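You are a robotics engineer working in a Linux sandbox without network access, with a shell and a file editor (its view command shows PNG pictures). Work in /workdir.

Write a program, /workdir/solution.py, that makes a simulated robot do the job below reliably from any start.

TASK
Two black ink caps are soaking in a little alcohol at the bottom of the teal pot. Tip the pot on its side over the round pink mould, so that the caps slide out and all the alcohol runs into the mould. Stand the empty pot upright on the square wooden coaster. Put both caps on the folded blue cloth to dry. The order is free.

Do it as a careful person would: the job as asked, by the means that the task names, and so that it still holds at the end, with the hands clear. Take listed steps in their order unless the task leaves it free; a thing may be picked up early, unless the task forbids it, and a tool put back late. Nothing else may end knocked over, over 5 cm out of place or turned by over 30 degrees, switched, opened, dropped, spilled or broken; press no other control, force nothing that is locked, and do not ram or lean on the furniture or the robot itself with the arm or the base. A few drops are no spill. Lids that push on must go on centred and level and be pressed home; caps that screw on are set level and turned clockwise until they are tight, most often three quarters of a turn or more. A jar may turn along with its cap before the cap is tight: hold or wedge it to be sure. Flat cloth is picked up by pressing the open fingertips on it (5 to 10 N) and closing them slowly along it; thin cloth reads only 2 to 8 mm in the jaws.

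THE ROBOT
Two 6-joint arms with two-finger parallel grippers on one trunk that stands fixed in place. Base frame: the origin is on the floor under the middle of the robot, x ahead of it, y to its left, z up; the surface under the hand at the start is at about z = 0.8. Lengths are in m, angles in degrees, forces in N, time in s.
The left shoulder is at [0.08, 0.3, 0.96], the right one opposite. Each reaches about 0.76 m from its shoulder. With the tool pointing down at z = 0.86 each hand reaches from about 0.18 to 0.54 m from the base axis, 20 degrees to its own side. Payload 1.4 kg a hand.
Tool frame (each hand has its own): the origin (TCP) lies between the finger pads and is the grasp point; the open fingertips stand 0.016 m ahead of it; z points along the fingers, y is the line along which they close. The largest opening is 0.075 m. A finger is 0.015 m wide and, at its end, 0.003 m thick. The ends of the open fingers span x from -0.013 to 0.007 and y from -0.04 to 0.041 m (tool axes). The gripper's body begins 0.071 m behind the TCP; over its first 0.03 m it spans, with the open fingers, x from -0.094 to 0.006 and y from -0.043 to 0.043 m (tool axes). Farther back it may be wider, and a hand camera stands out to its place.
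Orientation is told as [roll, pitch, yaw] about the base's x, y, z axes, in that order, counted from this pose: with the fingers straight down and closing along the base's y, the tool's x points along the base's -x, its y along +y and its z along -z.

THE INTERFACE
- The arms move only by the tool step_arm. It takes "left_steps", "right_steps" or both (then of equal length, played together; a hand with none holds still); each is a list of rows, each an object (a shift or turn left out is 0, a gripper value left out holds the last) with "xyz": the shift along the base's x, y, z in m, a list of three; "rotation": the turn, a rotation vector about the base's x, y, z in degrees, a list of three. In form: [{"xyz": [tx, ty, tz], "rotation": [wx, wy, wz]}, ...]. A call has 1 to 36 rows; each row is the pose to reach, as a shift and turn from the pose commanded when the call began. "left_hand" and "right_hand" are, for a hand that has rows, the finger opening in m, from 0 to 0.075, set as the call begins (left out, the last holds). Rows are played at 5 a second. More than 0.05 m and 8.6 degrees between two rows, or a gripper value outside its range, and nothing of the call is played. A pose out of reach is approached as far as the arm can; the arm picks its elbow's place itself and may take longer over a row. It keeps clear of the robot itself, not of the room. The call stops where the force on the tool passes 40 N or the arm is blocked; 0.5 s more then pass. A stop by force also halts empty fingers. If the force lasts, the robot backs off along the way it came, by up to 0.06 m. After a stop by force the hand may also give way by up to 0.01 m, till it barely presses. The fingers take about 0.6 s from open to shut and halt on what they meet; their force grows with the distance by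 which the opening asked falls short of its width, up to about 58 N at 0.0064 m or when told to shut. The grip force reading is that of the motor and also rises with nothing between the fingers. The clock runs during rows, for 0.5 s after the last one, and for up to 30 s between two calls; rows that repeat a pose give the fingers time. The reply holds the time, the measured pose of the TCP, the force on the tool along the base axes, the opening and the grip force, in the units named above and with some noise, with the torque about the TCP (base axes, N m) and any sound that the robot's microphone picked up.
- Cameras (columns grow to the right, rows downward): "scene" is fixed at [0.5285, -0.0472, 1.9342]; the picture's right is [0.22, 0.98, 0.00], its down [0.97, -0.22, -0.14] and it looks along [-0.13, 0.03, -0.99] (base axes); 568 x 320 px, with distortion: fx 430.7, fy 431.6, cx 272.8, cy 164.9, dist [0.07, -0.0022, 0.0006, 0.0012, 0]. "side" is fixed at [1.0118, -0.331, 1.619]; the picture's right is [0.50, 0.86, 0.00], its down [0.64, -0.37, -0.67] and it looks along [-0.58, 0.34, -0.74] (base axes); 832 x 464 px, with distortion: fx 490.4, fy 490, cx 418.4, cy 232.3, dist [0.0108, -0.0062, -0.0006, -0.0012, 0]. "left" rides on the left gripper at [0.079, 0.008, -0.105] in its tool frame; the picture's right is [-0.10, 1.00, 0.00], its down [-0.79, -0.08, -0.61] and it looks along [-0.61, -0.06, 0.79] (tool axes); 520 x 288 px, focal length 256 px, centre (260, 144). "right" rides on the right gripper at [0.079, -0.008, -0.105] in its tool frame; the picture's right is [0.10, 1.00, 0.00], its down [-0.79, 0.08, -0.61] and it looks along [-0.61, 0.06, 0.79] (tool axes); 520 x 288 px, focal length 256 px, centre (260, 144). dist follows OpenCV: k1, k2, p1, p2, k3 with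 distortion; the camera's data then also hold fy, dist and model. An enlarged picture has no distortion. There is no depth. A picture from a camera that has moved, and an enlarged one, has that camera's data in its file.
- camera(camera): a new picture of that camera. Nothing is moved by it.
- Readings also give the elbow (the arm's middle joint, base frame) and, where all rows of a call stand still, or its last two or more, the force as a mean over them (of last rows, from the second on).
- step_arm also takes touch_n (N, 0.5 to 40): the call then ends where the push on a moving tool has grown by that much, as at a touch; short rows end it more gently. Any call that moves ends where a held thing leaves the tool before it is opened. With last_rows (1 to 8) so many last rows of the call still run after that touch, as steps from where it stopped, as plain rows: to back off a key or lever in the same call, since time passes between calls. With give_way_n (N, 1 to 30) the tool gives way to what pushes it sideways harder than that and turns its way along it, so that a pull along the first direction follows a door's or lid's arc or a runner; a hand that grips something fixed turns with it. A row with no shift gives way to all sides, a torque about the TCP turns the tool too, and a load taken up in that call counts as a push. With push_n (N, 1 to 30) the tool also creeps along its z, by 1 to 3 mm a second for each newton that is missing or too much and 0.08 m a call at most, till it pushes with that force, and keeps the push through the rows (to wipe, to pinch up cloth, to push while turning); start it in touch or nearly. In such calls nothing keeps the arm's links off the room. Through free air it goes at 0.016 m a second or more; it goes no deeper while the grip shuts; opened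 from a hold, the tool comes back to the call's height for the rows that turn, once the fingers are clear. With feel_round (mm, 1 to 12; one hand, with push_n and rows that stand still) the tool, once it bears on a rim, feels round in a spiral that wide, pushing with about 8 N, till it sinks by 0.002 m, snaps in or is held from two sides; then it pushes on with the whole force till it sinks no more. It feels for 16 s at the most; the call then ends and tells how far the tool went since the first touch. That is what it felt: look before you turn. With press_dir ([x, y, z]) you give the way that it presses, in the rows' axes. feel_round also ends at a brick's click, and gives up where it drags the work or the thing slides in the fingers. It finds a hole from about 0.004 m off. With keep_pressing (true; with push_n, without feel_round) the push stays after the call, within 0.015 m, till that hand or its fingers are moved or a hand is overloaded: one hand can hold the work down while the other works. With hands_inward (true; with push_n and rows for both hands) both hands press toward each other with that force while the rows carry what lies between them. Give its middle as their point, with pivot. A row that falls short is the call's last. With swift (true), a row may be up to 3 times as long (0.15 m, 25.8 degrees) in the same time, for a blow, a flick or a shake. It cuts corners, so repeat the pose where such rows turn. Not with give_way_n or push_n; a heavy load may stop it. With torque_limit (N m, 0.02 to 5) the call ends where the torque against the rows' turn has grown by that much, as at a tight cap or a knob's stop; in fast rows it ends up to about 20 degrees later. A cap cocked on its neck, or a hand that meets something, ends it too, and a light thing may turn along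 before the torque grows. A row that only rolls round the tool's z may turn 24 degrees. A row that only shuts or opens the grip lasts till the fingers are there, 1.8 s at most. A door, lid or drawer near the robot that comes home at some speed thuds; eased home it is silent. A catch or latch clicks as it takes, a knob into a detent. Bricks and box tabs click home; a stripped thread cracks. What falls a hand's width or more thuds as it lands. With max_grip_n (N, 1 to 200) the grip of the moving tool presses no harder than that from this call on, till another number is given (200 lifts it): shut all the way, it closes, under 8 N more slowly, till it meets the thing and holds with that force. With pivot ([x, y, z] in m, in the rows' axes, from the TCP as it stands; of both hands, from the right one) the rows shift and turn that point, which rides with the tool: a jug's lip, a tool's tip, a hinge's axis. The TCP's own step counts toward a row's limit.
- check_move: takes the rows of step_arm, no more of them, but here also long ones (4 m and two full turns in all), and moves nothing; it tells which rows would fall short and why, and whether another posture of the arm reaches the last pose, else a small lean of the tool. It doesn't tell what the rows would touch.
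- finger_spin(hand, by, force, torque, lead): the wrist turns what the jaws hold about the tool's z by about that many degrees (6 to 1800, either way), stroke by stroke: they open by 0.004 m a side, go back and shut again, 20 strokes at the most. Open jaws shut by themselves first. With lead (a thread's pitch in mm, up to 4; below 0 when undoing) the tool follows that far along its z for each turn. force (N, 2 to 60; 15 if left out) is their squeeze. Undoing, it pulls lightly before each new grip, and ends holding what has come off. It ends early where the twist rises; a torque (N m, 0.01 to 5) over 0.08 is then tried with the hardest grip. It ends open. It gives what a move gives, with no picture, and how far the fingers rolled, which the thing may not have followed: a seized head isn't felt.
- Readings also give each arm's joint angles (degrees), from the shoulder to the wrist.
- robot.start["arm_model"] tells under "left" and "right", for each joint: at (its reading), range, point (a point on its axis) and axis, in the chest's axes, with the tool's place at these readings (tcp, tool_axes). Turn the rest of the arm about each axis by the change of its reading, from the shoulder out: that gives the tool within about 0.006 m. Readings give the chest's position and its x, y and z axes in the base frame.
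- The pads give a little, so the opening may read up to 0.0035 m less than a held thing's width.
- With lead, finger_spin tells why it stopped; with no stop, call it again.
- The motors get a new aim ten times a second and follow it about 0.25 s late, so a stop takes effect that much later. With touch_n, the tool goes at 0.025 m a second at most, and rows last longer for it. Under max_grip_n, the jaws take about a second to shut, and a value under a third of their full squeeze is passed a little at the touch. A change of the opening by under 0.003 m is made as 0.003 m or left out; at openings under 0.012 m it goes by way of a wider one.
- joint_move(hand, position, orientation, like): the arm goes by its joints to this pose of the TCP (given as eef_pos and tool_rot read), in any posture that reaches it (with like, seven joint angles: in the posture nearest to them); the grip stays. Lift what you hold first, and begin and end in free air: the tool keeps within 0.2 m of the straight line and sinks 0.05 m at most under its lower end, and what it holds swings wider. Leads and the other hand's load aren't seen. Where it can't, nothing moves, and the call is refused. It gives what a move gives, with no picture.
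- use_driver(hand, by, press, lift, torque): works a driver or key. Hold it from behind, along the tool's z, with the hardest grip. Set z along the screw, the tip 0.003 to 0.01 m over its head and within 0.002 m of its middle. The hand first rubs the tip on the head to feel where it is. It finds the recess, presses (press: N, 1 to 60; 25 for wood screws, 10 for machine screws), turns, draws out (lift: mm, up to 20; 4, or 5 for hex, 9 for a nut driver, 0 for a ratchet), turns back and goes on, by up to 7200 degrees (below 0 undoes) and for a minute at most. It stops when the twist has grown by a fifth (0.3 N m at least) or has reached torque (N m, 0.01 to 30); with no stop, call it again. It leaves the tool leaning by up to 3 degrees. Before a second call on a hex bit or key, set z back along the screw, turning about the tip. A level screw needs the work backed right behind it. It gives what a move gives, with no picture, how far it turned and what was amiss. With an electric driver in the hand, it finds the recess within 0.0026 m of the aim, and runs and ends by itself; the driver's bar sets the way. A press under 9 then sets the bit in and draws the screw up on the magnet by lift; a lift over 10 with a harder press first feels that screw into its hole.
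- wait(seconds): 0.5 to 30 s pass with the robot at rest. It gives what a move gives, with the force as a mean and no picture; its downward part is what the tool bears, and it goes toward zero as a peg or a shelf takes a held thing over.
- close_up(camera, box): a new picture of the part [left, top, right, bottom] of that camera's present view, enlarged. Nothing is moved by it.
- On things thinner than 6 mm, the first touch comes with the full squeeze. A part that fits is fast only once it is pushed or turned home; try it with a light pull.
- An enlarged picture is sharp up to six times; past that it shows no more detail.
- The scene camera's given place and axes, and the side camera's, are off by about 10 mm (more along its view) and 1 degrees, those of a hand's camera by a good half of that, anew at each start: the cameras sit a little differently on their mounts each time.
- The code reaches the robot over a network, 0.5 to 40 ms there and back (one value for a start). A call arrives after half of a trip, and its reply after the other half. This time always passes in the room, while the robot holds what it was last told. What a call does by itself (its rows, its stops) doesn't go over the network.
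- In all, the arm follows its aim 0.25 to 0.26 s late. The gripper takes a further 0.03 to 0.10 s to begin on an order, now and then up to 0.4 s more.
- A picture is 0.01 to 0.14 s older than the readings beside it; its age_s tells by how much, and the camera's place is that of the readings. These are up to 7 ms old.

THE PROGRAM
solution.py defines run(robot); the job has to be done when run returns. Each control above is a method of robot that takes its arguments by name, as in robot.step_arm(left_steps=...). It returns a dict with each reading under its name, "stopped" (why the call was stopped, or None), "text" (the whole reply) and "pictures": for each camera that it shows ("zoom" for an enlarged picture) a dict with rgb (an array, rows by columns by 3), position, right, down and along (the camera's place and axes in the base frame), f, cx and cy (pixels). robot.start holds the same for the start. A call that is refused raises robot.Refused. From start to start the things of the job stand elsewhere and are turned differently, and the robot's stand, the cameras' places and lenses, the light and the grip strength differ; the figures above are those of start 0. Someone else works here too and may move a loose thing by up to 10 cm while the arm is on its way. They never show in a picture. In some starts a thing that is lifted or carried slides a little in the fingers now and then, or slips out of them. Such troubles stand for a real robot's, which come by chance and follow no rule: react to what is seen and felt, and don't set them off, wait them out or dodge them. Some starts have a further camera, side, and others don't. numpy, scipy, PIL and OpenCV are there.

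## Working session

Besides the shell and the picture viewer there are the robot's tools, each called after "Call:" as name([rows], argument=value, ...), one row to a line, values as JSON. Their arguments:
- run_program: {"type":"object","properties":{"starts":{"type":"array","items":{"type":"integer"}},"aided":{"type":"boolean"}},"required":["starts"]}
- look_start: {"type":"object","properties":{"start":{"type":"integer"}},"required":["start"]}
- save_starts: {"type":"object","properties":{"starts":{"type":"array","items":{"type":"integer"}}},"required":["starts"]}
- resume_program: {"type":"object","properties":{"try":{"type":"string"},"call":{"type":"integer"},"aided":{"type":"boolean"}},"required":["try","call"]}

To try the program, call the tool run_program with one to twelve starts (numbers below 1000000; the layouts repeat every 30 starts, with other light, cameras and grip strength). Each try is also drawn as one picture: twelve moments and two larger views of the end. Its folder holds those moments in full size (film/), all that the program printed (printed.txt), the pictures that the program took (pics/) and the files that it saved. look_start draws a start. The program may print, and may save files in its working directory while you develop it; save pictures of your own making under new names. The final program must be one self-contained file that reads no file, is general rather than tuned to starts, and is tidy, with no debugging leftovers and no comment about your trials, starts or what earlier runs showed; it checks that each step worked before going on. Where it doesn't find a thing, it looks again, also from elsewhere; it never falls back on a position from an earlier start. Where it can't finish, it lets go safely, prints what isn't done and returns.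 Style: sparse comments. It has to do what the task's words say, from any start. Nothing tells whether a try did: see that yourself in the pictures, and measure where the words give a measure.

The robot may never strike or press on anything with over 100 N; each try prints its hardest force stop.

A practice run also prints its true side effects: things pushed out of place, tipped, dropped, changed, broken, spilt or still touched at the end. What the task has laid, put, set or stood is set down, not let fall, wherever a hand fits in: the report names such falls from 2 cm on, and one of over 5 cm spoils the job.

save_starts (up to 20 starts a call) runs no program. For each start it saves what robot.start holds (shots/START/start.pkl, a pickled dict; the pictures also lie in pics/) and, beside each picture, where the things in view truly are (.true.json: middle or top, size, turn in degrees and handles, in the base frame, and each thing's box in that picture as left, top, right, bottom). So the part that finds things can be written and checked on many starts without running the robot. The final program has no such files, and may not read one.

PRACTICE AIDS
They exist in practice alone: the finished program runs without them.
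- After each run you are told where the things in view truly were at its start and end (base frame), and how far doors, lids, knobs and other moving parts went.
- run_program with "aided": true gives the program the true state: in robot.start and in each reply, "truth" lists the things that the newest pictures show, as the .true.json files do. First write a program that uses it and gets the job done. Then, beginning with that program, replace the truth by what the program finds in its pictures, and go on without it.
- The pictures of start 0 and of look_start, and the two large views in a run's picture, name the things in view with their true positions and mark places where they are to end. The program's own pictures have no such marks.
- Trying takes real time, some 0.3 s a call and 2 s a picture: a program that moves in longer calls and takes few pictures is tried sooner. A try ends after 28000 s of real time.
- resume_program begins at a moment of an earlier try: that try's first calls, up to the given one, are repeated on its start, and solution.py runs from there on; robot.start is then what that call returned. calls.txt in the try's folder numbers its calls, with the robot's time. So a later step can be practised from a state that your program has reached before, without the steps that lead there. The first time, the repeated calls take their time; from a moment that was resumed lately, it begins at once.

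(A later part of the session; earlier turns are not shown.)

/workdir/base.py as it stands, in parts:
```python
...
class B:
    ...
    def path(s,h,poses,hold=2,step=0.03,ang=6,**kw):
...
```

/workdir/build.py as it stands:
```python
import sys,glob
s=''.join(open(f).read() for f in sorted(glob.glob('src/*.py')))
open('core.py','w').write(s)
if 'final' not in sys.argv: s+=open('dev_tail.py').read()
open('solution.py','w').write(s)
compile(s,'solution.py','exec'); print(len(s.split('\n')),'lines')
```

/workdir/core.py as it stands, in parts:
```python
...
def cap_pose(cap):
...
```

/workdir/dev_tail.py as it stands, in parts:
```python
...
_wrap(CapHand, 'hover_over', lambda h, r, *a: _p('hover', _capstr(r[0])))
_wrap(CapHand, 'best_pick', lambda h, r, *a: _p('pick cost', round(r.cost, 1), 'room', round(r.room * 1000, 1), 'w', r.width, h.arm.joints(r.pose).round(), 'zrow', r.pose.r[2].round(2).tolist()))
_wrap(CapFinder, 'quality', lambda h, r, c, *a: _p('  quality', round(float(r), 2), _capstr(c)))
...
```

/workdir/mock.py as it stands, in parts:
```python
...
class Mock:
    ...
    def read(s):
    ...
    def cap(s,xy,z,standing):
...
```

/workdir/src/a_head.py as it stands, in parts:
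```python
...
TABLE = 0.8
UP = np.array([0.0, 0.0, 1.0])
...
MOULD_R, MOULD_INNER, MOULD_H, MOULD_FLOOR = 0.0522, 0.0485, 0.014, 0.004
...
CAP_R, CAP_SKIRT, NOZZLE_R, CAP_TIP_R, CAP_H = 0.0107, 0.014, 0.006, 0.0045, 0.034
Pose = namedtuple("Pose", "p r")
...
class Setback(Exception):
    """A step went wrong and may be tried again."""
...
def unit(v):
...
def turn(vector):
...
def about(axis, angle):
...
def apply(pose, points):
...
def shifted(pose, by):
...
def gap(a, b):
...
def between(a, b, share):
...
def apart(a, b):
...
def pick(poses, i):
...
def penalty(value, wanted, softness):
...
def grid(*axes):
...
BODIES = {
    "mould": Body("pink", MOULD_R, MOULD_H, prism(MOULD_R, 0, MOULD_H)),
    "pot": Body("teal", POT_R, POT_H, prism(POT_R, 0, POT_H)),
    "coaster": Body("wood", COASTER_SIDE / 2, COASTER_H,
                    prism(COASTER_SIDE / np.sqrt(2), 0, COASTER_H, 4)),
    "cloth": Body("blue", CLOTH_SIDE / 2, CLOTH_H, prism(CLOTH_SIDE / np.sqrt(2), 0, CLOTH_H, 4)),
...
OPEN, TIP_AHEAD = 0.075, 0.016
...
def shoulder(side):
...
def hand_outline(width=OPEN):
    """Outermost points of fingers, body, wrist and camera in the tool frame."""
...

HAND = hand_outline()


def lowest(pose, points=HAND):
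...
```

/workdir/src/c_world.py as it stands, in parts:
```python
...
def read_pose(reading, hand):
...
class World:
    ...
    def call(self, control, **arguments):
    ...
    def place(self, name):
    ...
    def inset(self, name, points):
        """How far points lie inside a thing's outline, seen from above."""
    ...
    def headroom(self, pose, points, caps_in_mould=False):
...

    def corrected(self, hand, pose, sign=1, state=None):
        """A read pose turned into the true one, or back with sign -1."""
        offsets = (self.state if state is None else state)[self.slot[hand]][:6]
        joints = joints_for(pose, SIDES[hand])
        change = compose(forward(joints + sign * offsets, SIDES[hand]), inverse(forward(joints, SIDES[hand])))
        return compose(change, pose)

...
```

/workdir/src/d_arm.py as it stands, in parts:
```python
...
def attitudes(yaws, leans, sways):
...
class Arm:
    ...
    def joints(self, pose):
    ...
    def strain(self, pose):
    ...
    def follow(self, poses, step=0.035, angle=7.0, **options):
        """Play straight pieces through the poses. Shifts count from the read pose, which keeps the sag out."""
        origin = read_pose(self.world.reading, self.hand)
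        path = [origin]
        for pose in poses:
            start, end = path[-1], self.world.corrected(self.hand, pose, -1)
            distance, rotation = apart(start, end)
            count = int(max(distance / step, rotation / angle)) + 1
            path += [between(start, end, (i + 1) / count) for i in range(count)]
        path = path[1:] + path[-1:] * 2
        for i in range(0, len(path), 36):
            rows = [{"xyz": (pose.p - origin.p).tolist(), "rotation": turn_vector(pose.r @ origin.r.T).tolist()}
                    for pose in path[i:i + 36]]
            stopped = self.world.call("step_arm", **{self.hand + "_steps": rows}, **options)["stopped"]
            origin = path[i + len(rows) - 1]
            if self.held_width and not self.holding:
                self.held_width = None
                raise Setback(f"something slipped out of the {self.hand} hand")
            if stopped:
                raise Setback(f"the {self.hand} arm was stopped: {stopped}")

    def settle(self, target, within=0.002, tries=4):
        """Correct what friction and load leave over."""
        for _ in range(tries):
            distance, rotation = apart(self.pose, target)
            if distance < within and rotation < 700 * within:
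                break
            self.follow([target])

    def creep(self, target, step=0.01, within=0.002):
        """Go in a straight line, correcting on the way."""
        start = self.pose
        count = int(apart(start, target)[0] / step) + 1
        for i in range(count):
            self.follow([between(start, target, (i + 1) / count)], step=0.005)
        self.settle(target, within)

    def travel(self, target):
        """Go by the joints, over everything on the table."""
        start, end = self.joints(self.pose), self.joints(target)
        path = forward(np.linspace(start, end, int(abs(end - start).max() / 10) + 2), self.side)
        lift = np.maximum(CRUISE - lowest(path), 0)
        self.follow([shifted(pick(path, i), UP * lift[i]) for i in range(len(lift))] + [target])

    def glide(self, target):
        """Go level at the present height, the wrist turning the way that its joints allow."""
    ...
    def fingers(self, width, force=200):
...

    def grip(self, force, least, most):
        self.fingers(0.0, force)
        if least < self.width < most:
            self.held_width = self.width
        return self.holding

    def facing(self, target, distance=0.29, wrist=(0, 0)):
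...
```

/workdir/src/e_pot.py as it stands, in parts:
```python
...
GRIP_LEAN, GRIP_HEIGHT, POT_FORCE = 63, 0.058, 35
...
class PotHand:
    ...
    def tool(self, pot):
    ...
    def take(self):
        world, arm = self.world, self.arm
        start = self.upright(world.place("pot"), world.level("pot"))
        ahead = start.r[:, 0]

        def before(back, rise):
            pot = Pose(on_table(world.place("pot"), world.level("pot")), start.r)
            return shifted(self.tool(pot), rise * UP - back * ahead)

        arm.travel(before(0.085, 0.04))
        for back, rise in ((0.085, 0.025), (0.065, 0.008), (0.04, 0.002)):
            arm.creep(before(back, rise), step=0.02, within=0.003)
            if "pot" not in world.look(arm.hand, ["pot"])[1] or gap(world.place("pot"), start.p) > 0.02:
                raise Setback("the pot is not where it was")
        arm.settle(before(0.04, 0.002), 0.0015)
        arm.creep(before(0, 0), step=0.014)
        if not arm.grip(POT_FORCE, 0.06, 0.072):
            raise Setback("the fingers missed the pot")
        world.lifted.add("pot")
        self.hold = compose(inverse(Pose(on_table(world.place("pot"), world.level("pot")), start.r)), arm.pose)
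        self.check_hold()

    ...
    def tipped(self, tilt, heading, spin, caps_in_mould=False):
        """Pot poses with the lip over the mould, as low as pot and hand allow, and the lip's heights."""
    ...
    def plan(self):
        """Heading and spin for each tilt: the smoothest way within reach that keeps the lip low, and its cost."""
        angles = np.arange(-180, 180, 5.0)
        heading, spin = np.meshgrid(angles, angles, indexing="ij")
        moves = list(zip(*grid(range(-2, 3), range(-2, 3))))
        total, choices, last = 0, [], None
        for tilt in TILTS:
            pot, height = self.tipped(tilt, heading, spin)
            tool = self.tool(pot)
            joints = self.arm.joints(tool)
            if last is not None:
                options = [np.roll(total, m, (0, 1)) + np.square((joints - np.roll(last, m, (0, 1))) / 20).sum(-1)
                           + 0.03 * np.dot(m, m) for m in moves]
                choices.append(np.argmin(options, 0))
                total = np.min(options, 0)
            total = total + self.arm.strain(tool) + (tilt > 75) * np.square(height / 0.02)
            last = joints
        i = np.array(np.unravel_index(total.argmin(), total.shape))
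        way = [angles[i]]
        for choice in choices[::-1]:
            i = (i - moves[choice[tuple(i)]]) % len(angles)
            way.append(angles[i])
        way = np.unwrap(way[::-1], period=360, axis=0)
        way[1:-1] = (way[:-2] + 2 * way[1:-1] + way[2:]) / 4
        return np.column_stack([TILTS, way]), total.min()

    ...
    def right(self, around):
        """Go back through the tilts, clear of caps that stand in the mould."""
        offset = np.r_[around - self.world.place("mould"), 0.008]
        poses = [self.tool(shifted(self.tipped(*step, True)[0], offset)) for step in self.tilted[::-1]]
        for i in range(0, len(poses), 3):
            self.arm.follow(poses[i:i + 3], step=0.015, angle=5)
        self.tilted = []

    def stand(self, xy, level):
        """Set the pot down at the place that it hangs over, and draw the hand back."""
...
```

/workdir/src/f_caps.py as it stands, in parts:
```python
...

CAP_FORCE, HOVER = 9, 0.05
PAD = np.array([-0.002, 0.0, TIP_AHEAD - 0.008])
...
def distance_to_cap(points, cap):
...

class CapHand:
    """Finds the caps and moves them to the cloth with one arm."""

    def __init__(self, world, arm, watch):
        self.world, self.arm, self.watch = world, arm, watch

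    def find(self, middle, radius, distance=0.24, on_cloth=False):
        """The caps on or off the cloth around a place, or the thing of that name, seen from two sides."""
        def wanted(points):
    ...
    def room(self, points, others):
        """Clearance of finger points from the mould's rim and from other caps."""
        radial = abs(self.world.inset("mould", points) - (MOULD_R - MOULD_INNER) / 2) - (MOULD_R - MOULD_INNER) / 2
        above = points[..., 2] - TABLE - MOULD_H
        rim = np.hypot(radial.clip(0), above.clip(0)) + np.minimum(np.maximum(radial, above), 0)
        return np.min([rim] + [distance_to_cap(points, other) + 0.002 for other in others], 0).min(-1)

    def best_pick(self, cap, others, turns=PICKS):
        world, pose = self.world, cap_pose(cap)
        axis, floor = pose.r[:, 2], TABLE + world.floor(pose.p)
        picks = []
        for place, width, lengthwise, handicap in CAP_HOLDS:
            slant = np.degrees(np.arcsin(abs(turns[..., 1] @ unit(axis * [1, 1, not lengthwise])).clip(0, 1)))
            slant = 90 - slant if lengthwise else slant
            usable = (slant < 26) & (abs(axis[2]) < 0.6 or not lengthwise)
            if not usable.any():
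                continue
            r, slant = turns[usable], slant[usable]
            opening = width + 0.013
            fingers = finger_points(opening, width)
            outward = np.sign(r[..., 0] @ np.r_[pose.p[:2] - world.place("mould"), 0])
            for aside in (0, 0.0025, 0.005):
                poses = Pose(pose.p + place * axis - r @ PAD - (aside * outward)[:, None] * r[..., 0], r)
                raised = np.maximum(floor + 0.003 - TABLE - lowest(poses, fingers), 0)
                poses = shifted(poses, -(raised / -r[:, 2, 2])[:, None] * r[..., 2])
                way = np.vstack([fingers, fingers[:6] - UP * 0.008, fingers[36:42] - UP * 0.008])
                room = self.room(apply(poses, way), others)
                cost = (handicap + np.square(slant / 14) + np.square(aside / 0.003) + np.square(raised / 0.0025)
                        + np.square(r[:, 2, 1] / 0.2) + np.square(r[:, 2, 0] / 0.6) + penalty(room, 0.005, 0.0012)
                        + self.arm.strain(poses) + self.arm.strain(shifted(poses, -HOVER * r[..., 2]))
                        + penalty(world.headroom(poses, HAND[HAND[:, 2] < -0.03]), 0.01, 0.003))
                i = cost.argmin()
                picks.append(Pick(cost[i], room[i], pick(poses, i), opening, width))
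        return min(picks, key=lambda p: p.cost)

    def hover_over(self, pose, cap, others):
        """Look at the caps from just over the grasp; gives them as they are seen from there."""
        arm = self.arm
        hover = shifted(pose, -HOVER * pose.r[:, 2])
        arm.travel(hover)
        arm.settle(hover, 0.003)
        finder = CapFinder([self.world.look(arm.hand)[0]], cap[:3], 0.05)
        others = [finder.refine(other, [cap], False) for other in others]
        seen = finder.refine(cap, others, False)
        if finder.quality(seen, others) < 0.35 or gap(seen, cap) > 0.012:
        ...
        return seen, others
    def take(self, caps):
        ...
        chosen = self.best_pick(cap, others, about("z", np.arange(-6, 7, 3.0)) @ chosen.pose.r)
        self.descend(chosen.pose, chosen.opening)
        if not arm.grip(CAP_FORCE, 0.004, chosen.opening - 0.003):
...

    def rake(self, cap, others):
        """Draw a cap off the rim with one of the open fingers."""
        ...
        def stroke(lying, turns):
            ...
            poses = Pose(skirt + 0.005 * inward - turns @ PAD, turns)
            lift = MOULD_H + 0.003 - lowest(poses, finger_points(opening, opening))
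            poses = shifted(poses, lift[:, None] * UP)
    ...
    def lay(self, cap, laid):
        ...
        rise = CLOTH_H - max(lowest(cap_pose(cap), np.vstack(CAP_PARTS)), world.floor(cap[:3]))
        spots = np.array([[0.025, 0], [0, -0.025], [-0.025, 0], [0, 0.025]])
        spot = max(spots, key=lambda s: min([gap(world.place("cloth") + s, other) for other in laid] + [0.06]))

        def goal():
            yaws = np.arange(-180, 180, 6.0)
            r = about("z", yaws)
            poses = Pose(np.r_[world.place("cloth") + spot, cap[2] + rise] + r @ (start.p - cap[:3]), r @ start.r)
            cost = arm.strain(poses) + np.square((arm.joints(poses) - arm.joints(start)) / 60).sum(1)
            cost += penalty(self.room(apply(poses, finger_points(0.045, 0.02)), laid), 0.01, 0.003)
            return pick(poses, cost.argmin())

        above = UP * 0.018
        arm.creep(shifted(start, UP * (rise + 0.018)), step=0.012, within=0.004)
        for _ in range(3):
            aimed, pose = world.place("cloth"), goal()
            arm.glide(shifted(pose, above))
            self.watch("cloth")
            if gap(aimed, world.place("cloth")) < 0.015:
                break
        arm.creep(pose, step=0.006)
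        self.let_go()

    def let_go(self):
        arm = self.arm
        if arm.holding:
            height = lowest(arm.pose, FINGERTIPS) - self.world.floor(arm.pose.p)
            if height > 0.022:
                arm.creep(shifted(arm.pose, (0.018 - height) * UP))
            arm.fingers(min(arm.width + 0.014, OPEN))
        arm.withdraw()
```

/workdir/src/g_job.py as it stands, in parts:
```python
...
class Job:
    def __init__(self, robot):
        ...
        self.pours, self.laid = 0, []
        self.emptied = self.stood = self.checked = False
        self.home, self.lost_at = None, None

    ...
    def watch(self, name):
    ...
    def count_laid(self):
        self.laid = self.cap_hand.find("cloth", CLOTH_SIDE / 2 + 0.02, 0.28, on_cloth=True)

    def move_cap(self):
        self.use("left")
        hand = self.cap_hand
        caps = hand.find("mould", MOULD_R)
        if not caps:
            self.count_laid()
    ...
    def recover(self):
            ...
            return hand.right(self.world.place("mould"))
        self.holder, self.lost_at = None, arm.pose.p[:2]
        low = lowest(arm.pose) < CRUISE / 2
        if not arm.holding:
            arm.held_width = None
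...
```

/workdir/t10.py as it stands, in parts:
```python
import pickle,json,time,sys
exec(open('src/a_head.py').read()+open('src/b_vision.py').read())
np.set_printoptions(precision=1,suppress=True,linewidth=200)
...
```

```bash
cd /workdir && cp -r src src_v11 && python3 - <<'E'
import re
def sub(path, old, new):
    s=open(path).read(); assert s.count(old)==1,(path,old,s.count(old)); open(path,'w').write(s.replace(old,new))
A='src/d_arm.py'
sub(A,'''            stopped = self.world.call("step_arm", **{self.hand + "_steps": rows}, **options)["stopped"]
            origin = path[i + len(rows) - 1]
''','''            reply = self.world.call("step_arm", **{self.hand + "_steps": rows}, **options)
            origin = path[i + len(rows) - 1]
            distance, rotation = apart(read_pose(reply, self.hand), origin)
''')
sub(A,'''            if stopped:
                raise Setback(f"the {self.hand} arm was stopped: {stopped}")

    def settle(self, target, within=0.002, tries=4):
        """Correct what friction and load leave over."""
        for _ in range(tries):
            distance, rotation = apart(self.pose, target)
            if distance < within and rotation < 700 * within:
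                break
            self.follow([target])

    def creep(self, target, step=0.01, within=0.002):
        """Go in a straight line, correcting on the way."""
        start = self.pose
        count = int(apart(start, target)[0] / step) + 1
        for i in range(count):
            self.follow([between(start, target, (i + 1) / count)], step=0.005)
        self.settle(target, within)

''','''            if reply["stopped"]:
                raise Setback(reply["stopped"])
            if "out of reach" in reply["text"] and (distance > 0.035 or rotation > 12):
                raise Setback(f"the {self.hand} arm fell short")

    def near(self, target, within):
        distance, rotation = apart(self.pose, target)
        return distance < within and rotation < 700 * within

    def settle(self, target, within=0.002, tries=4):
        """Correct what friction and load leave over."""
        for _ in range(tries):
            if not self.near(target, within):
                self.follow([target])

    def creep(self, target, step=0.01, within=0.002, tries=4, give=np.inf):
        """Go straight, correcting on the way; held up from below by more than give, ease off and stop."""
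        start, behind = self.pose, np.zeros(3)
        count = int(apart(start, target)[0] / step) + 1
        for i in range(1, count + tries + 1):
            aim = between(start, target, min(i / count, 1))
            if i > count and self.near(target, within):
                break
            self.follow([aim], step=0.005)
            behind += self.pose.p - aim.p
            if behind[2] > give:
                return self.follow([shifted(self.pose, behind)])

    def within_reach(self, pose):
        """The pose, leant forward as far as the arm needs."""
        across = np.cross(unit((pose.p - shoulder(self.side)) * [1, 1, 0]), UP)
        leans = np.arange(0, 41, 2.0)
        poses = Pose(np.tile(pose.p, (len(leans), 1)), turn(np.outer(leans, across)) @ pose.r)
        return pick(poses, (self.strain(poses) + leans / 5).argmin())

''')
sub(A,'''        self.follow([shifted(pick(path, i), UP * lift[i]) for i in range(len(lift))] + [target])
''','''        self.follow([self.within_reach(shifted(pick(path, i), UP * lift[i])) for i in range(len(lift))] + [target])
''')
sub(A,'''    def grip(self, force, least, most):
        self.fingers(0.0, force)
        if least < self.width < most:
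            self.held_width = self.width
        return self.holding
''','''    def grip(self, force, widths):
        """Shut the fingers; True if they come to rest within one of the ranges."""
        self.fingers(0.0, force)
        if any(least < self.width < most for least, most in widths):
            self.held_width = self.width
        return self.holding
''')
P='src/e_pot.py'
sub(P,'arm.grip(POT_FORCE, 0.06, 0.072)','arm.grip(POT_FORCE, [(0.06, 0.072)])')
sub(P,'''            total = total + self.arm.strain(tool) + (tilt > 75) * np.square(height / 0.02)
''','''            total = total + self.arm.strain(tool) + 0.3 * self.arm.strain(shifted(tool, 0.03 * UP))
            total += (tilt > 75) * np.square(height / 0.02)
''')
sub(P,'''        poses = [self.tool(shifted(self.tipped(*step, True)[0], offset)) for step in self.tilted[::-1]]
        for i in range(0, len(poses), 3):
            self.arm.follow(poses[i:i + 3], step=0.015, angle=5)
        self.tilted = []
''','''        while len(self.tilted):
            steps, self.tilted = self.tilted[:-4:-1], self.tilted[:-3]
            self.arm.follow([self.tool(shifted(self.tipped(*step, True)[0], offset)) for step in steps], 0.015, 5)
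''')
W='src/c_world.py'
sub(W,'''    def corrected(self, hand''','''    def venture(self, pose, points):
        """From 0 to 1, how low the points hang over the far part of the table, where other things stand."""
        points = apply(pose, points)
        beyond = (points[..., 0] - np.median([self.place(name)[0] for name in BODIES]) - 0.07) / 0.03
        return (beyond.clip(0, 1) * ((TABLE + 0.1 - points[..., 2]) / 0.04).clip(0, 1)).max(-1)

    def corrected(self, hand''')
sub('src/a_head.py','''HAND = hand_outline()
''','''HAND = hand_outline()
HAND_BODY = HAND[HAND[:, 2] < -0.03]
''')
C='src/f_caps.py'
s=open(C).read()
a=s.index('CAP_FORCE, HOVER'); b=s.index('class CapHand')
s=s[:a]+'''CAP_FORCE, HOVER = 12, 0.05
PAD = np.array([-0.002, 0.0, TIP_AHEAD - 0.008])
# Place along the cap from its middle, width there, whether the jaws close along the axis, handicap.
CAP_HOLDS = [(-0.009, 2 * CAP_R, False, 0.0), (0.0095, 0.011, False, 1.0), (0.0, CAP_H, True, 4.0)]
CAP_WIDTHS = [(width - 0.0035, width + 0.003) for _, width, _, _ in CAP_HOLDS]
PICKS = attitudes(np.arange(-180, 180, 7.5), np.arange(-10, 46, 9.0), np.arange(-21, 22, 7.0))
Pick = namedtuple("Pick", "cost room pose opening")


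def finger_points(opening):
    """The lower parts of both fingers."""
    levels = ((0, -0.011, 0.003), (0.008, -0.0165, 0.0045), (0.015, -0.022, 0.006), (0.022, -0.028, 0.008))
    one = [(x, opening / 2 + out, TIP_AHEAD - up) for up, back, thick in levels
           for x in np.linspace(back, 0.007, 3) for out in (0, thick)]
    return np.vstack([one, np.multiply(one, [1, -1, 1])])


def distances_to_cap(points, cap):
    """From the points to the skirt, and to the nozzle."""
    pose = cap_pose(cap)
    along = (points - pose.p) @ pose.r[:, 2]
    radial = np.linalg.norm(points - pose.p - along[..., None] * pose.r[:, 2], axis=-1)
    skirt = np.hypot((radial - CAP_R).clip(0), (abs(along + (CAP_H - CAP_SKIRT) / 2) - CAP_SKIRT / 2).clip(0))
    return skirt, np.hypot((radial - NOZZLE_R).clip(0), (abs(along) - CAP_H / 2).clip(0))


'''+s[b:]
open(C,'w').write(s)
sub(C,'''        self.world, self.arm, self.watch = world, arm, watch
''','''        self.world, self.arm, self.watch = world, arm, watch
        self.tried = []
''')
sub(C,'''        return np.min([rim] + [distance_to_cap(points, other) + 0.002 for other in others], 0).min(-1)
''','''        return np.min([rim] + [d + 0.002 for other in others for d in distances_to_cap(points, other)], 0).min(-1)

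    def awkwardness(self, poses):
        arm, world = self.arm, self.world
        return (arm.strain(poses) + arm.strain(shifted(poses, -HOVER * poses.r[..., 2]))
                + penalty(world.headroom(poses, HAND_BODY), 0.01, 0.003) + 10 * world.venture(poses, HAND_BODY))
''')
s=open(C).read()
a=s.index('            r, slant = turns[usable]'); b=s.index('    def hover_over')
s=s[:a]+'''            r, slant = turns[usable], slant[usable]
            opening = width + 0.013
            wide, shut = finger_points(opening), finger_points(width)
            way = np.vstack([wide, shut, wide[wide[:, 2] == TIP_AHEAD] - UP * 0.008])
            for aside in np.linspace(-0.005, 0.005, 5):
                poses = Pose(pose.p + place * axis - r @ (PAD + [aside, 0, 0]), r)
                raised = np.maximum(floor + 0.003 - TABLE - lowest(poses, wide), 0)
                poses = shifted(poses, -(raised / -r[:, 2, 2])[:, None] * r[..., 2])
                room = self.room(apply(poses, way), others)
                if width < CAP_R + NOZZLE_R:
                    room = np.minimum(room, distances_to_cap(apply(poses, shut), cap)[0].min(-1) + 0.002)
                cost = (handicap + np.square(slant / 10) + np.square(aside / 0.003) + np.square(raised / 0.0025)
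                        + np.square(r[:, 2, 1] / 0.2) + np.square(r[:, 2, 0] / 0.5) + penalty(room, 0.005, 0.0012)
                        + self.awkwardness(poses))
                for earlier in self.tried:
                    if gap(earlier.p, pose.p) < 0.025:
                        cost += 12 * np.exp(4 * ((r * earlier.r).sum((1, 2)) - 3))
                i = cost.argmin()
                picks.append(Pick(cost[i], room[i], pick(poses, i), opening))
        return min(picks, key=lambda p: p.cost)

'''+s[b:]
a=s.index('        self.descend(chosen.pose'); b=s.index('    def rake')
s=s[:a]+'''        self.tried.append(chosen.pose)
        self.descend(chosen.pose, chosen.opening)
        if not arm.grip(CAP_FORCE, CAP_WIDTHS):
            arm.fingers(chosen.opening)
            raise Setback("the fingers did not get a good hold of the cap")
        self.tried.pop()
        return cap

    def descend(self, pose, opening):
        arm = self.arm
        arm.fingers(opening)
        for back, step, tries, give in ((0.02, 0.008, 0, 0.025), (0.0, 0.005, 2, 0.009)):
            aim = shifted(pose, -back * pose.r[:, 2])
            arm.creep(aim, step, 0.0015, tries, give)
            if not arm.near(aim, 0.009):
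                raise Setback("something is in the hand's way")

'''+s[b:]
a=s.index('        spots = np.array([[0.025, 0]'); b=s.index('    def let_go')
s=s[:a]+'''
        def goal():
            middle = world.place("cloth")
            x, y, yaws = grid(*[np.linspace(-0.036, 0.036, 7)] * 2, np.arange(-180, 180, 6.0))
            spots, r = middle + np.stack([x, y], 1), about("z", yaws)
            poses = Pose(np.column_stack([spots, 0 * x + cap[2] + rise]) + r @ (start.p - cap[:3]), r @ start.r)
            wish = middle + unit(middle - cap[:2]) * (-0.026 if laid else 0.026)
            cost = np.square((spots - wish) / 0.02).sum(1) + self.awkwardness(poses)
            cost += np.square((arm.joints(poses) - arm.joints(start)) / 60).sum(1)
            cost += penalty(self.room(apply(poses, finger_points(0.045)), laid), 0.01, 0.003)
            way = np.linspace(spots, spots - 0.12 * unit(spots - cap[:2]), 9)
            for other in laid:
                cost += penalty(np.linalg.norm(way - other[:2], axis=-1).min(0), 0.045, 0.005)
            return pick(poses, cost.argmin())

        above = UP * 0.018
        arm.creep(shifted(start, UP * rise + above), step=0.012, within=0.004)
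        for _ in range(3):
            aimed, pose = world.place("cloth"), goal()
            arm.glide(shifted(pose, above))
            self.watch("cloth")
            if gap(aimed, world.place("cloth")) < 0.015:
                break
        arm.creep(pose, step=0.006, tries=2, give=0.016)
        self.let_go()

'''+s[b:]
s=s.replace('finger_points(opening, opening)','finger_points(opening)')
open(C,'w').write(s)
J='src/g_job.py'
sub(J,'''        self.emptied = self.stood = self.checked = False
''','''        self.emptied = self.stood = self.checked = self.unsure = False
''')
sub(J,'''CLOTH_SIDE / 2 + 0.02, 0.28, on_cloth=True)
''','''CLOTH_SIDE / 2 + 0.02, 0.28, on_cloth=True)
        self.unsure = False
''')
sub(J,'''        hand = self.cap_hand
        caps = hand.find("mould", MOULD_R)
''','''        if self.unsure:
            return self.count_laid()
        hand = self.cap_hand
        caps = hand.find("mould", MOULD_R)
''')
sub(J,'''        self.holder, self.lost_at = None, arm.pose.p[:2]
''','''        self.holder, self.lost_at = None, arm.pose.p[:2]
        self.unsure = self.unsure or self.world.inset("cloth", arm.pose.p) > -0.08
''')
T='dev_tail.py'
sub(T,"'w', r.width,","'open', round(r.opening, 3),")
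E
python3 build.py && cat mock.py
```

```text
1475 lines
"""Crude stand-in robot for catching program errors offline."""
import pickle,json,sys
from core import *
class Mock:
    class Refused(Exception): pass
    def __init__(s,n,events=None):
        st=pickle.load(open(f'shots/{n}/start.pkl','rb')); s.pics=st['pictures']
        T={t['name']:t for c in('scene','side') for t in json.load(open(f'shots/{n}/pics/000_{c}.true.json'))['things']}
        N={'mould':'coaster mould','pot':'tool pot','coaster':'wooden coaster','cloth':'folded cleaning cloth'}
        s.B={k:Pose(on_table(T[v]['centre']),about('z',T[v]['yaw'])) for k,v in N.items()}
        s.tool={h:read_pose(st,h) for h in SIDES}; s.w={h:OPEN for h in SIDES}; s.held={}; s.t=0; s.n=0
        s.rng=np.random.default_rng(n); s.events=events; s.low=1; s.force={h:200 for h in SIDES}
        s.start={**s.read(),'pictures':s.pics}
    def read(s):
        o={'stopped':None,'text':'','time_s':s.t}
        for h,p in s.tool.items():
            o.update({h+'_eef_pos':list(p.p),h+'_tool_rot':list(Rotation.from_matrix(p.r@DOWN).as_euler('xyz',degrees=True)),h+'_gripper_width':s.w[h],h+'_wrist_force':[0,0,0],h+'_gripper_force':0})
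        return o
    def wait(s,seconds): s.t+=seconds; return s.read()
    def cap(s,xy,z,standing):
        r=about('z',s.rng.uniform(0,360))@about('y',0 if standing else 105)
        return Pose(on_table(xy,z+(0.017 if standing else 0.0096))-r[:,2]*0.017,r)
    def floor(s,p):
        for k,r,z in(('mould',.05,.004),('cloth',.09,.02),('coaster',.06,.012)):
            if gap(p,s.B[k].p)<r: return z
        return 0
    def drop(s,h):
        k,_=s.held.pop(h); p=s.B[k]; z=s.floor(p.p)
        if k=='pot': print('  mock: pot left',round((p.p[2]-TABLE-z)*1000),'mm up, from coaster',round(gap(p.p,s.B['coaster'].p)*1000)); s.B[k]=Pose(on_table(p.p,z),np.eye(3))
        else:
            m=p.p+p.r[:,2]*0.017; z=s.floor(m); print('  mock:',k,'left',round((m[2]-TABLE-z)*1000),'mm up on level',z); s.B[k]=s.cap(m,z,p.r[2,2]>0.9)
    def step_arm(s,**k):
        s.n+=1
        for h in SIDES:
            rows=k.get(h+'_steps')
            if not rows: continue
            assert len(rows)<=36
            if h+'_hand' in k:
                w=k[h+'_hand']; assert 0<=w<=0.075
                if h in s.held and w>s.w[h]: s.drop(h)
                if h not in s.held:
                    old,s.w[h]=s.w[h],w
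                    for n,b in s.B.items():
                        if n!='pot' and n[:3]!='cap': continue
                        q=apply(inverse(s.tool[h]),(b.p+b.r[:,2]*(0.058 if n=='pot' else 0.017))[None])[0]
                        d=0.067 if n=='pot' else 0.011 if b.r[2,2]>0.9 or old<0.026 else 0.033 if abs(b.r[:,2]@s.tool[h].r[:,1])>0.7 else 0.021
                        if w<d<old and abs(q[0])<0.02 and abs(q[1])<old/2 and abs(q[2])<0.025:
                            s.w[h]=d; s.held[h]=(n,compose(inverse(s.tool[h]),b)); break
            o=s.tool[h]; lp,lr=np.zeros(3),np.eye(3)
            for r in rows:
                p,R=np.array(r['xyz']),turn(r['rotation'])
                if np.linalg.norm(p-lp)>0.05 or np.linalg.norm(turn_vector(R@lr.T))>8.6: raise s.Refused('row too long')
                lp,lr=p,R; s.tool[h]=Pose(o.p+p,R@o.r); s.t+=0.2
                j=joints_for(s.tool[h],SIDES[h])
                if slack(j)<-1: print('  mock: out of reach',s.n,h,j.round())
                if lowest(s.tool[h],hand_outline(s.w[h]))<0: print('  mock: in table',s.n,h)
                if h in s.held:
                    n,rel=s.held[h]; s.B[n]=compose(s.tool[h],rel)
                    if n=='pot' and s.B[n].r[2,2]<-0.45 and 'cap0' not in s.B:
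                        while True:
                            c=s.rng.uniform(-.036,.036,(2,2))
                            if gap(*c)>0.03 and np.hypot(*c.T).max()<0.035: break
                        for i in(0,1): s.B[f'cap{i}']=s.cap(s.B['mould'].p[:2]+c[i],0.004,s.rng.random()<0.25)
        if s.events: s.events(s)
        return s.read()
    def camera(s,camera):
        c=dict(s.pics[camera]); c.pop('dist',None); c.pop('fy',None)
        if camera in SIDES:
            P=compose(s.tool[camera],compose(inverse(read_pose(s.start,camera)),Pose(np.array(c['position']),np.array([c['right'],c['down'],c['along']]).T)))
            c.update(position=P.p,right=P.r[:,0],down=P.r[:,1],along=P.r[:,2])
        P=Pose(np.array(c['position']),np.array([c['right'],c['down'],c['along']]).T); H,W=c['rgb'].shape[:2]
        im=np.full((2*H,2*W,3),(190,182,175),np.uint8)
        def draw(pts,col):
            q=(pts-P.p)@P.r
            if q[:,2].min()>0.01: cv2.fillConvexPoly(im,cv2.convexHull(((q[:,:2]/q[:,2:]*c['f']+[c['cx'],c['cy']])*32-8).astype(np.int32)),col,cv2.LINE_8,4)
        for n,col in(('cloth',(60,90,150)),('coaster',(170,130,80)),('mould',(165,115,135)),('pot',(55,100,98))): draw(apply(s.B[n],BODIES[n].points),col)
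        for n in s.B:
            if n[:3]=='cap': draw(apply(s.B[n],prism(CAP_R,0,CAP_SKIRT)),(22,22,22)); draw(apply(s.B[n],prism(0.005,0,CAP_H)),(22,22,22))
        if camera in SIDES:
            for g in(1,-1):
                w=s.w[camera]/2; draw(apply(s.tool[camera],np.array([(.006,w+.002,.016),(-.009,w,.016),(.007,w,-.06),(.007,w+.022,-.06),(-.095,w+.022,-.05)])*[1,g,1]),(40,40,40))
        c['rgb']=cv2.resize(im,(W,H),interpolation=cv2.INTER_AREA)
        return {'pictures':{camera:c}}
if __name__=='__main__':
    import solution
    for n in sys.argv[1:]: m=Mock(int(n)); solution.run(m); print('calls',m.n,'time',round(m.t))
```

```bash
cd /workdir && python3 - <<'E'
def sub(path, old, new):
    s=open(path).read(); assert s.count(old)==1,(path,old,s.count(old)); open(path,'w').write(s.replace(old,new))
C='src/f_caps.py'
sub(C,'''            slant = np.degrees(np.arcsin(abs(turns[..., 1] @ unit(axis * [1, 1, not lengthwise])).clip(0, 1)))
            slant = 90 - slant if lengthwise else slant
            usable = (slant < 26) & (abs(axis[2]) < 0.6 or not lengthwise)
            if not usable.any():
                continue
            r, slant''','''            if lengthwise and abs(axis[2]) > 0.6:
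                continue
            slant = np.degrees(np.arcsin(abs(turns[..., 1] @ unit(axis * [1, 1, not lengthwise])).clip(0, 1)))
            slant = 90 - slant if lengthwise else slant
            usable = slant <= max(26, slant.min())
            r, slant''')
E
python3 build.py && (for n in 1 7 8; do (mkdir -p m$n && cd m$n && ln -sfn ../shots shots && PYTHONPATH=.. timeout 500 python3 ../mock.py $n > out.txt 2>&1) & done; wait; tail -n 12 m1/out.txt m7/out.txt m8/out.txt; grep -h "pick\|plan\|cpu" m*/log.txt | cut -c1-200)
```

```text
1475 lines
==> m1/out.txt <==
Traceback (most recent call last):
  File "/workdir/m1/../mock.py", line 3, in <module>
    from core import *
  File "/workdir/core.py", line 8, in <module>
    import cv2
ModuleNotFoundError: No module named 'cv2'

==> m7/out.txt <==
Traceback (most recent call last):
  File "/workdir/m7/../mock.py", line 3, in <module>
    from core import *
  File "/workdir/core.py", line 8, in <module>
    import cv2
ModuleNotFoundError: No module named 'cv2'

==> m8/out.txt <==
Traceback (most recent call last):
  File "/workdir/m8/../mock.py", line 3, in <module>
    from core import *
  File "/workdir/core.py", line 8, in <module>
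    import cv2
ModuleNotFoundError: No module named 'cv2'grep: m*/log.txt: No such file or directory
```

```bash
cd /workdir && cat > mm.sh <<'E'
#!/bin/bash
cd /workdir
for n in "$@"; do (mkdir -p mk/$n && cd mk/$n && ln -sfn ../../shots shots && OMP_NUM_THREADS=1 timeout 550 python3 ../../${MOCK:-mock.py} $n > out.txt 2>&1) & done; wait
for n in "$@"; do echo "# $n"; tail -n 14 mk/$n/out.txt | cut -c1-200; done
E
chmod +x mm.sh; rm -rf m1 m7 m8; nproc; ./mm.sh 1 7 8; grep -h "pick\|plan\|cpu" mk/*/log.txt | cut -c1-200
```

```text
2
# 1
  mock: pot left -4 mm up, from coaster 1
  mock: cap0 left 9 mm up on level 0.02
  mock: cap1 left 9 mm up on level 0.02
Done.
calls 130 time 220
# 7
  mock: pot left -4 mm up, from coaster 1
  mock: cap1 left 17 mm up on level 0.02
  mock: cap0 left 9 mm up on level 0.02
Done.
calls 128 time 222
# 8
  mock: pot left -4 mm up, from coaster 1
  mock: cap1 left 17 mm up on level 0.02
  mock: cap0 left 17 mm up on level 0.02
Done.
calls 131 time 227
31 plan [[0.0, 60.0, -30.0], [42.0, 65.0, -20.0], [72.0, 66.25, -5.0], [93.0, 70.0, 0.0], [115.0, 70.0, 0.0], [127.0, 70.0, 0.0]] 22.1
31 plan [[0.0, -55.0, 35.0], [42.0, -55.0, 20.0], [72.0, -55.0, 6.25], [93.0, -60.0, 0.0], [115.0, -60.0, 0.0], [127.0, -60.0, 0.0]] 22.3
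48 plan [[0.0, -55.0, 35.0], [42.0, -55.0, 20.0], [72.0, -55.0, 6.25], [93.0, -60.0, 0.0], [115.0, -60.0, 0.0], [127.0, -60.0, 0.0]] 22.2
122 pick cost 6.4 room 4.6 open 0.034 [-42.  29. 113.   6.  32. -40.] zrow [-0.69, 0.0, -0.72]
122 pick cost 0.2 room 7.9 open 0.034 [-33.  45.  78.  58.  -1. -40.] zrow [0.02, 0.0, -1.0]
124 pick cost 0.1 room 8.5 open 0.034 [-33.  45.  78.  58.  -1. -43.] zrow [0.02, 0.0, -1.0]
161 pick cost 5.3 room 4.6 open 0.034 [-42.  29. 113.   6.  32. -40.] zrow [-0.69, 0.0, -0.72]
163 pick cost 5.3 room 5.0 open 0.034 [-41.  28. 114.   3.  30. -36.] zrow [-0.69, 0.0, -0.72]
200 cpu 62.855072183000004
31 plan [[0.0, 55.0, -15.0], [42.0, 60.0, -15.0], [72.0, 71.25, -10.0], [93.0, 80.0, 0.0], [115.0, 80.0, 0.0], [127.0, 80.0, 0.0]] 22.4
31 plan [[0.0, 130.0, -35.0], [42.0, 126.25, -31.25], [72.0, 130.0, -30.0], [93.0, 131.25, -28.75], [115.0, 145.0, -13.75], [127.0, 145.0, -10.0]] 30.3
48 plan [[0.0, 130.0, -35.0], [42.0, 126.25, -31.25], [72.0, 130.0, -30.0], [93.0, 131.25, -28.75], [115.0, 145.0, -13.75], [127.0, 145.0, -10.0]] 30.1
121 pick cost 2.8 room 5.5 open 0.024 [-32.  59.  49.  65.   0.  96.] zrow [0.02, 0.12, -0.99]
121 pick cost 9.7 room 4.6 open 0.024 [-23.  56.  58.  51.  -6.  21.] zrow [-0.29, 0.0, -0.96]
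123 pick cost 2.8 room 5.5 open 0.024 [-32.  59.  50.  64.  -0.  99.] zrow [0.02, 0.12, -0.99]
160 pick cost 9.7 room 4.6 open 0.024 [-23.  56.  58.  51.  -6.  21.] zrow [-0.29, 0.0, -0.96]
162 pick cost 9.7 room 4.6 open 0.024 [-23.  56.  58.  51.  -6.  21.] zrow [-0.29, 0.0, -0.96]
198 cpu 61.796749424
31 plan [[0.0, -115.0, 25.0], [42.0, -120.0, 15.0], [72.0, -121.25, 3.75], [93.0, -126.25, 0.0], [115.0, -130.0, 0.0], [127.0, -130.0, 0.0]] 22.1
31 plan [[0.0, 135.0, -30.0], [42.0, 131.25, -26.25], [72.0, 135.0, -25.0], [93.0, 136.25, -23.75], [115.0, 153.75, -6.25], [127.0, 160.0, 0.0]] 24.5
48 plan [[0.0, 135.0, -30.0], [42.0, 131.25, -26.25], [72.0, 135.0, -25.0], [93.0, 136.25, -23.75], [115.0, 153.75, -6.25], [127.0, 160.0, 0.0]] 24.3
122 pick cost 1.4 room 6.3 open 0.024 [-19.  43.  78.  59.  -1. -94.] zrow [0.02, 0.0, -1.0]
122 pick cost 1.3 room 6.3 open 0.024 [-20.  38.  87.  55.  -1. -88.] zrow [0.02, 0.0, -1.0]
124 pick cost 1.3 room 6.3 open 0.024 [-20.  38.  87.  55.  -1. -88.] zrow [0.02, 0.0, -1.0]
162 pick cost 1.4 room 6.3 open 0.024 [-19.  43.  78.  59.  -1. -94.] zrow [0.02, 0.0, -1.0]
164 pick cost 1.4 room 6.3 open 0.024 [-19.  43.  78.  59.  -1. -94.] zrow [0.02, 0.0, -1.0]
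201 cpu 63.358518096999994
```

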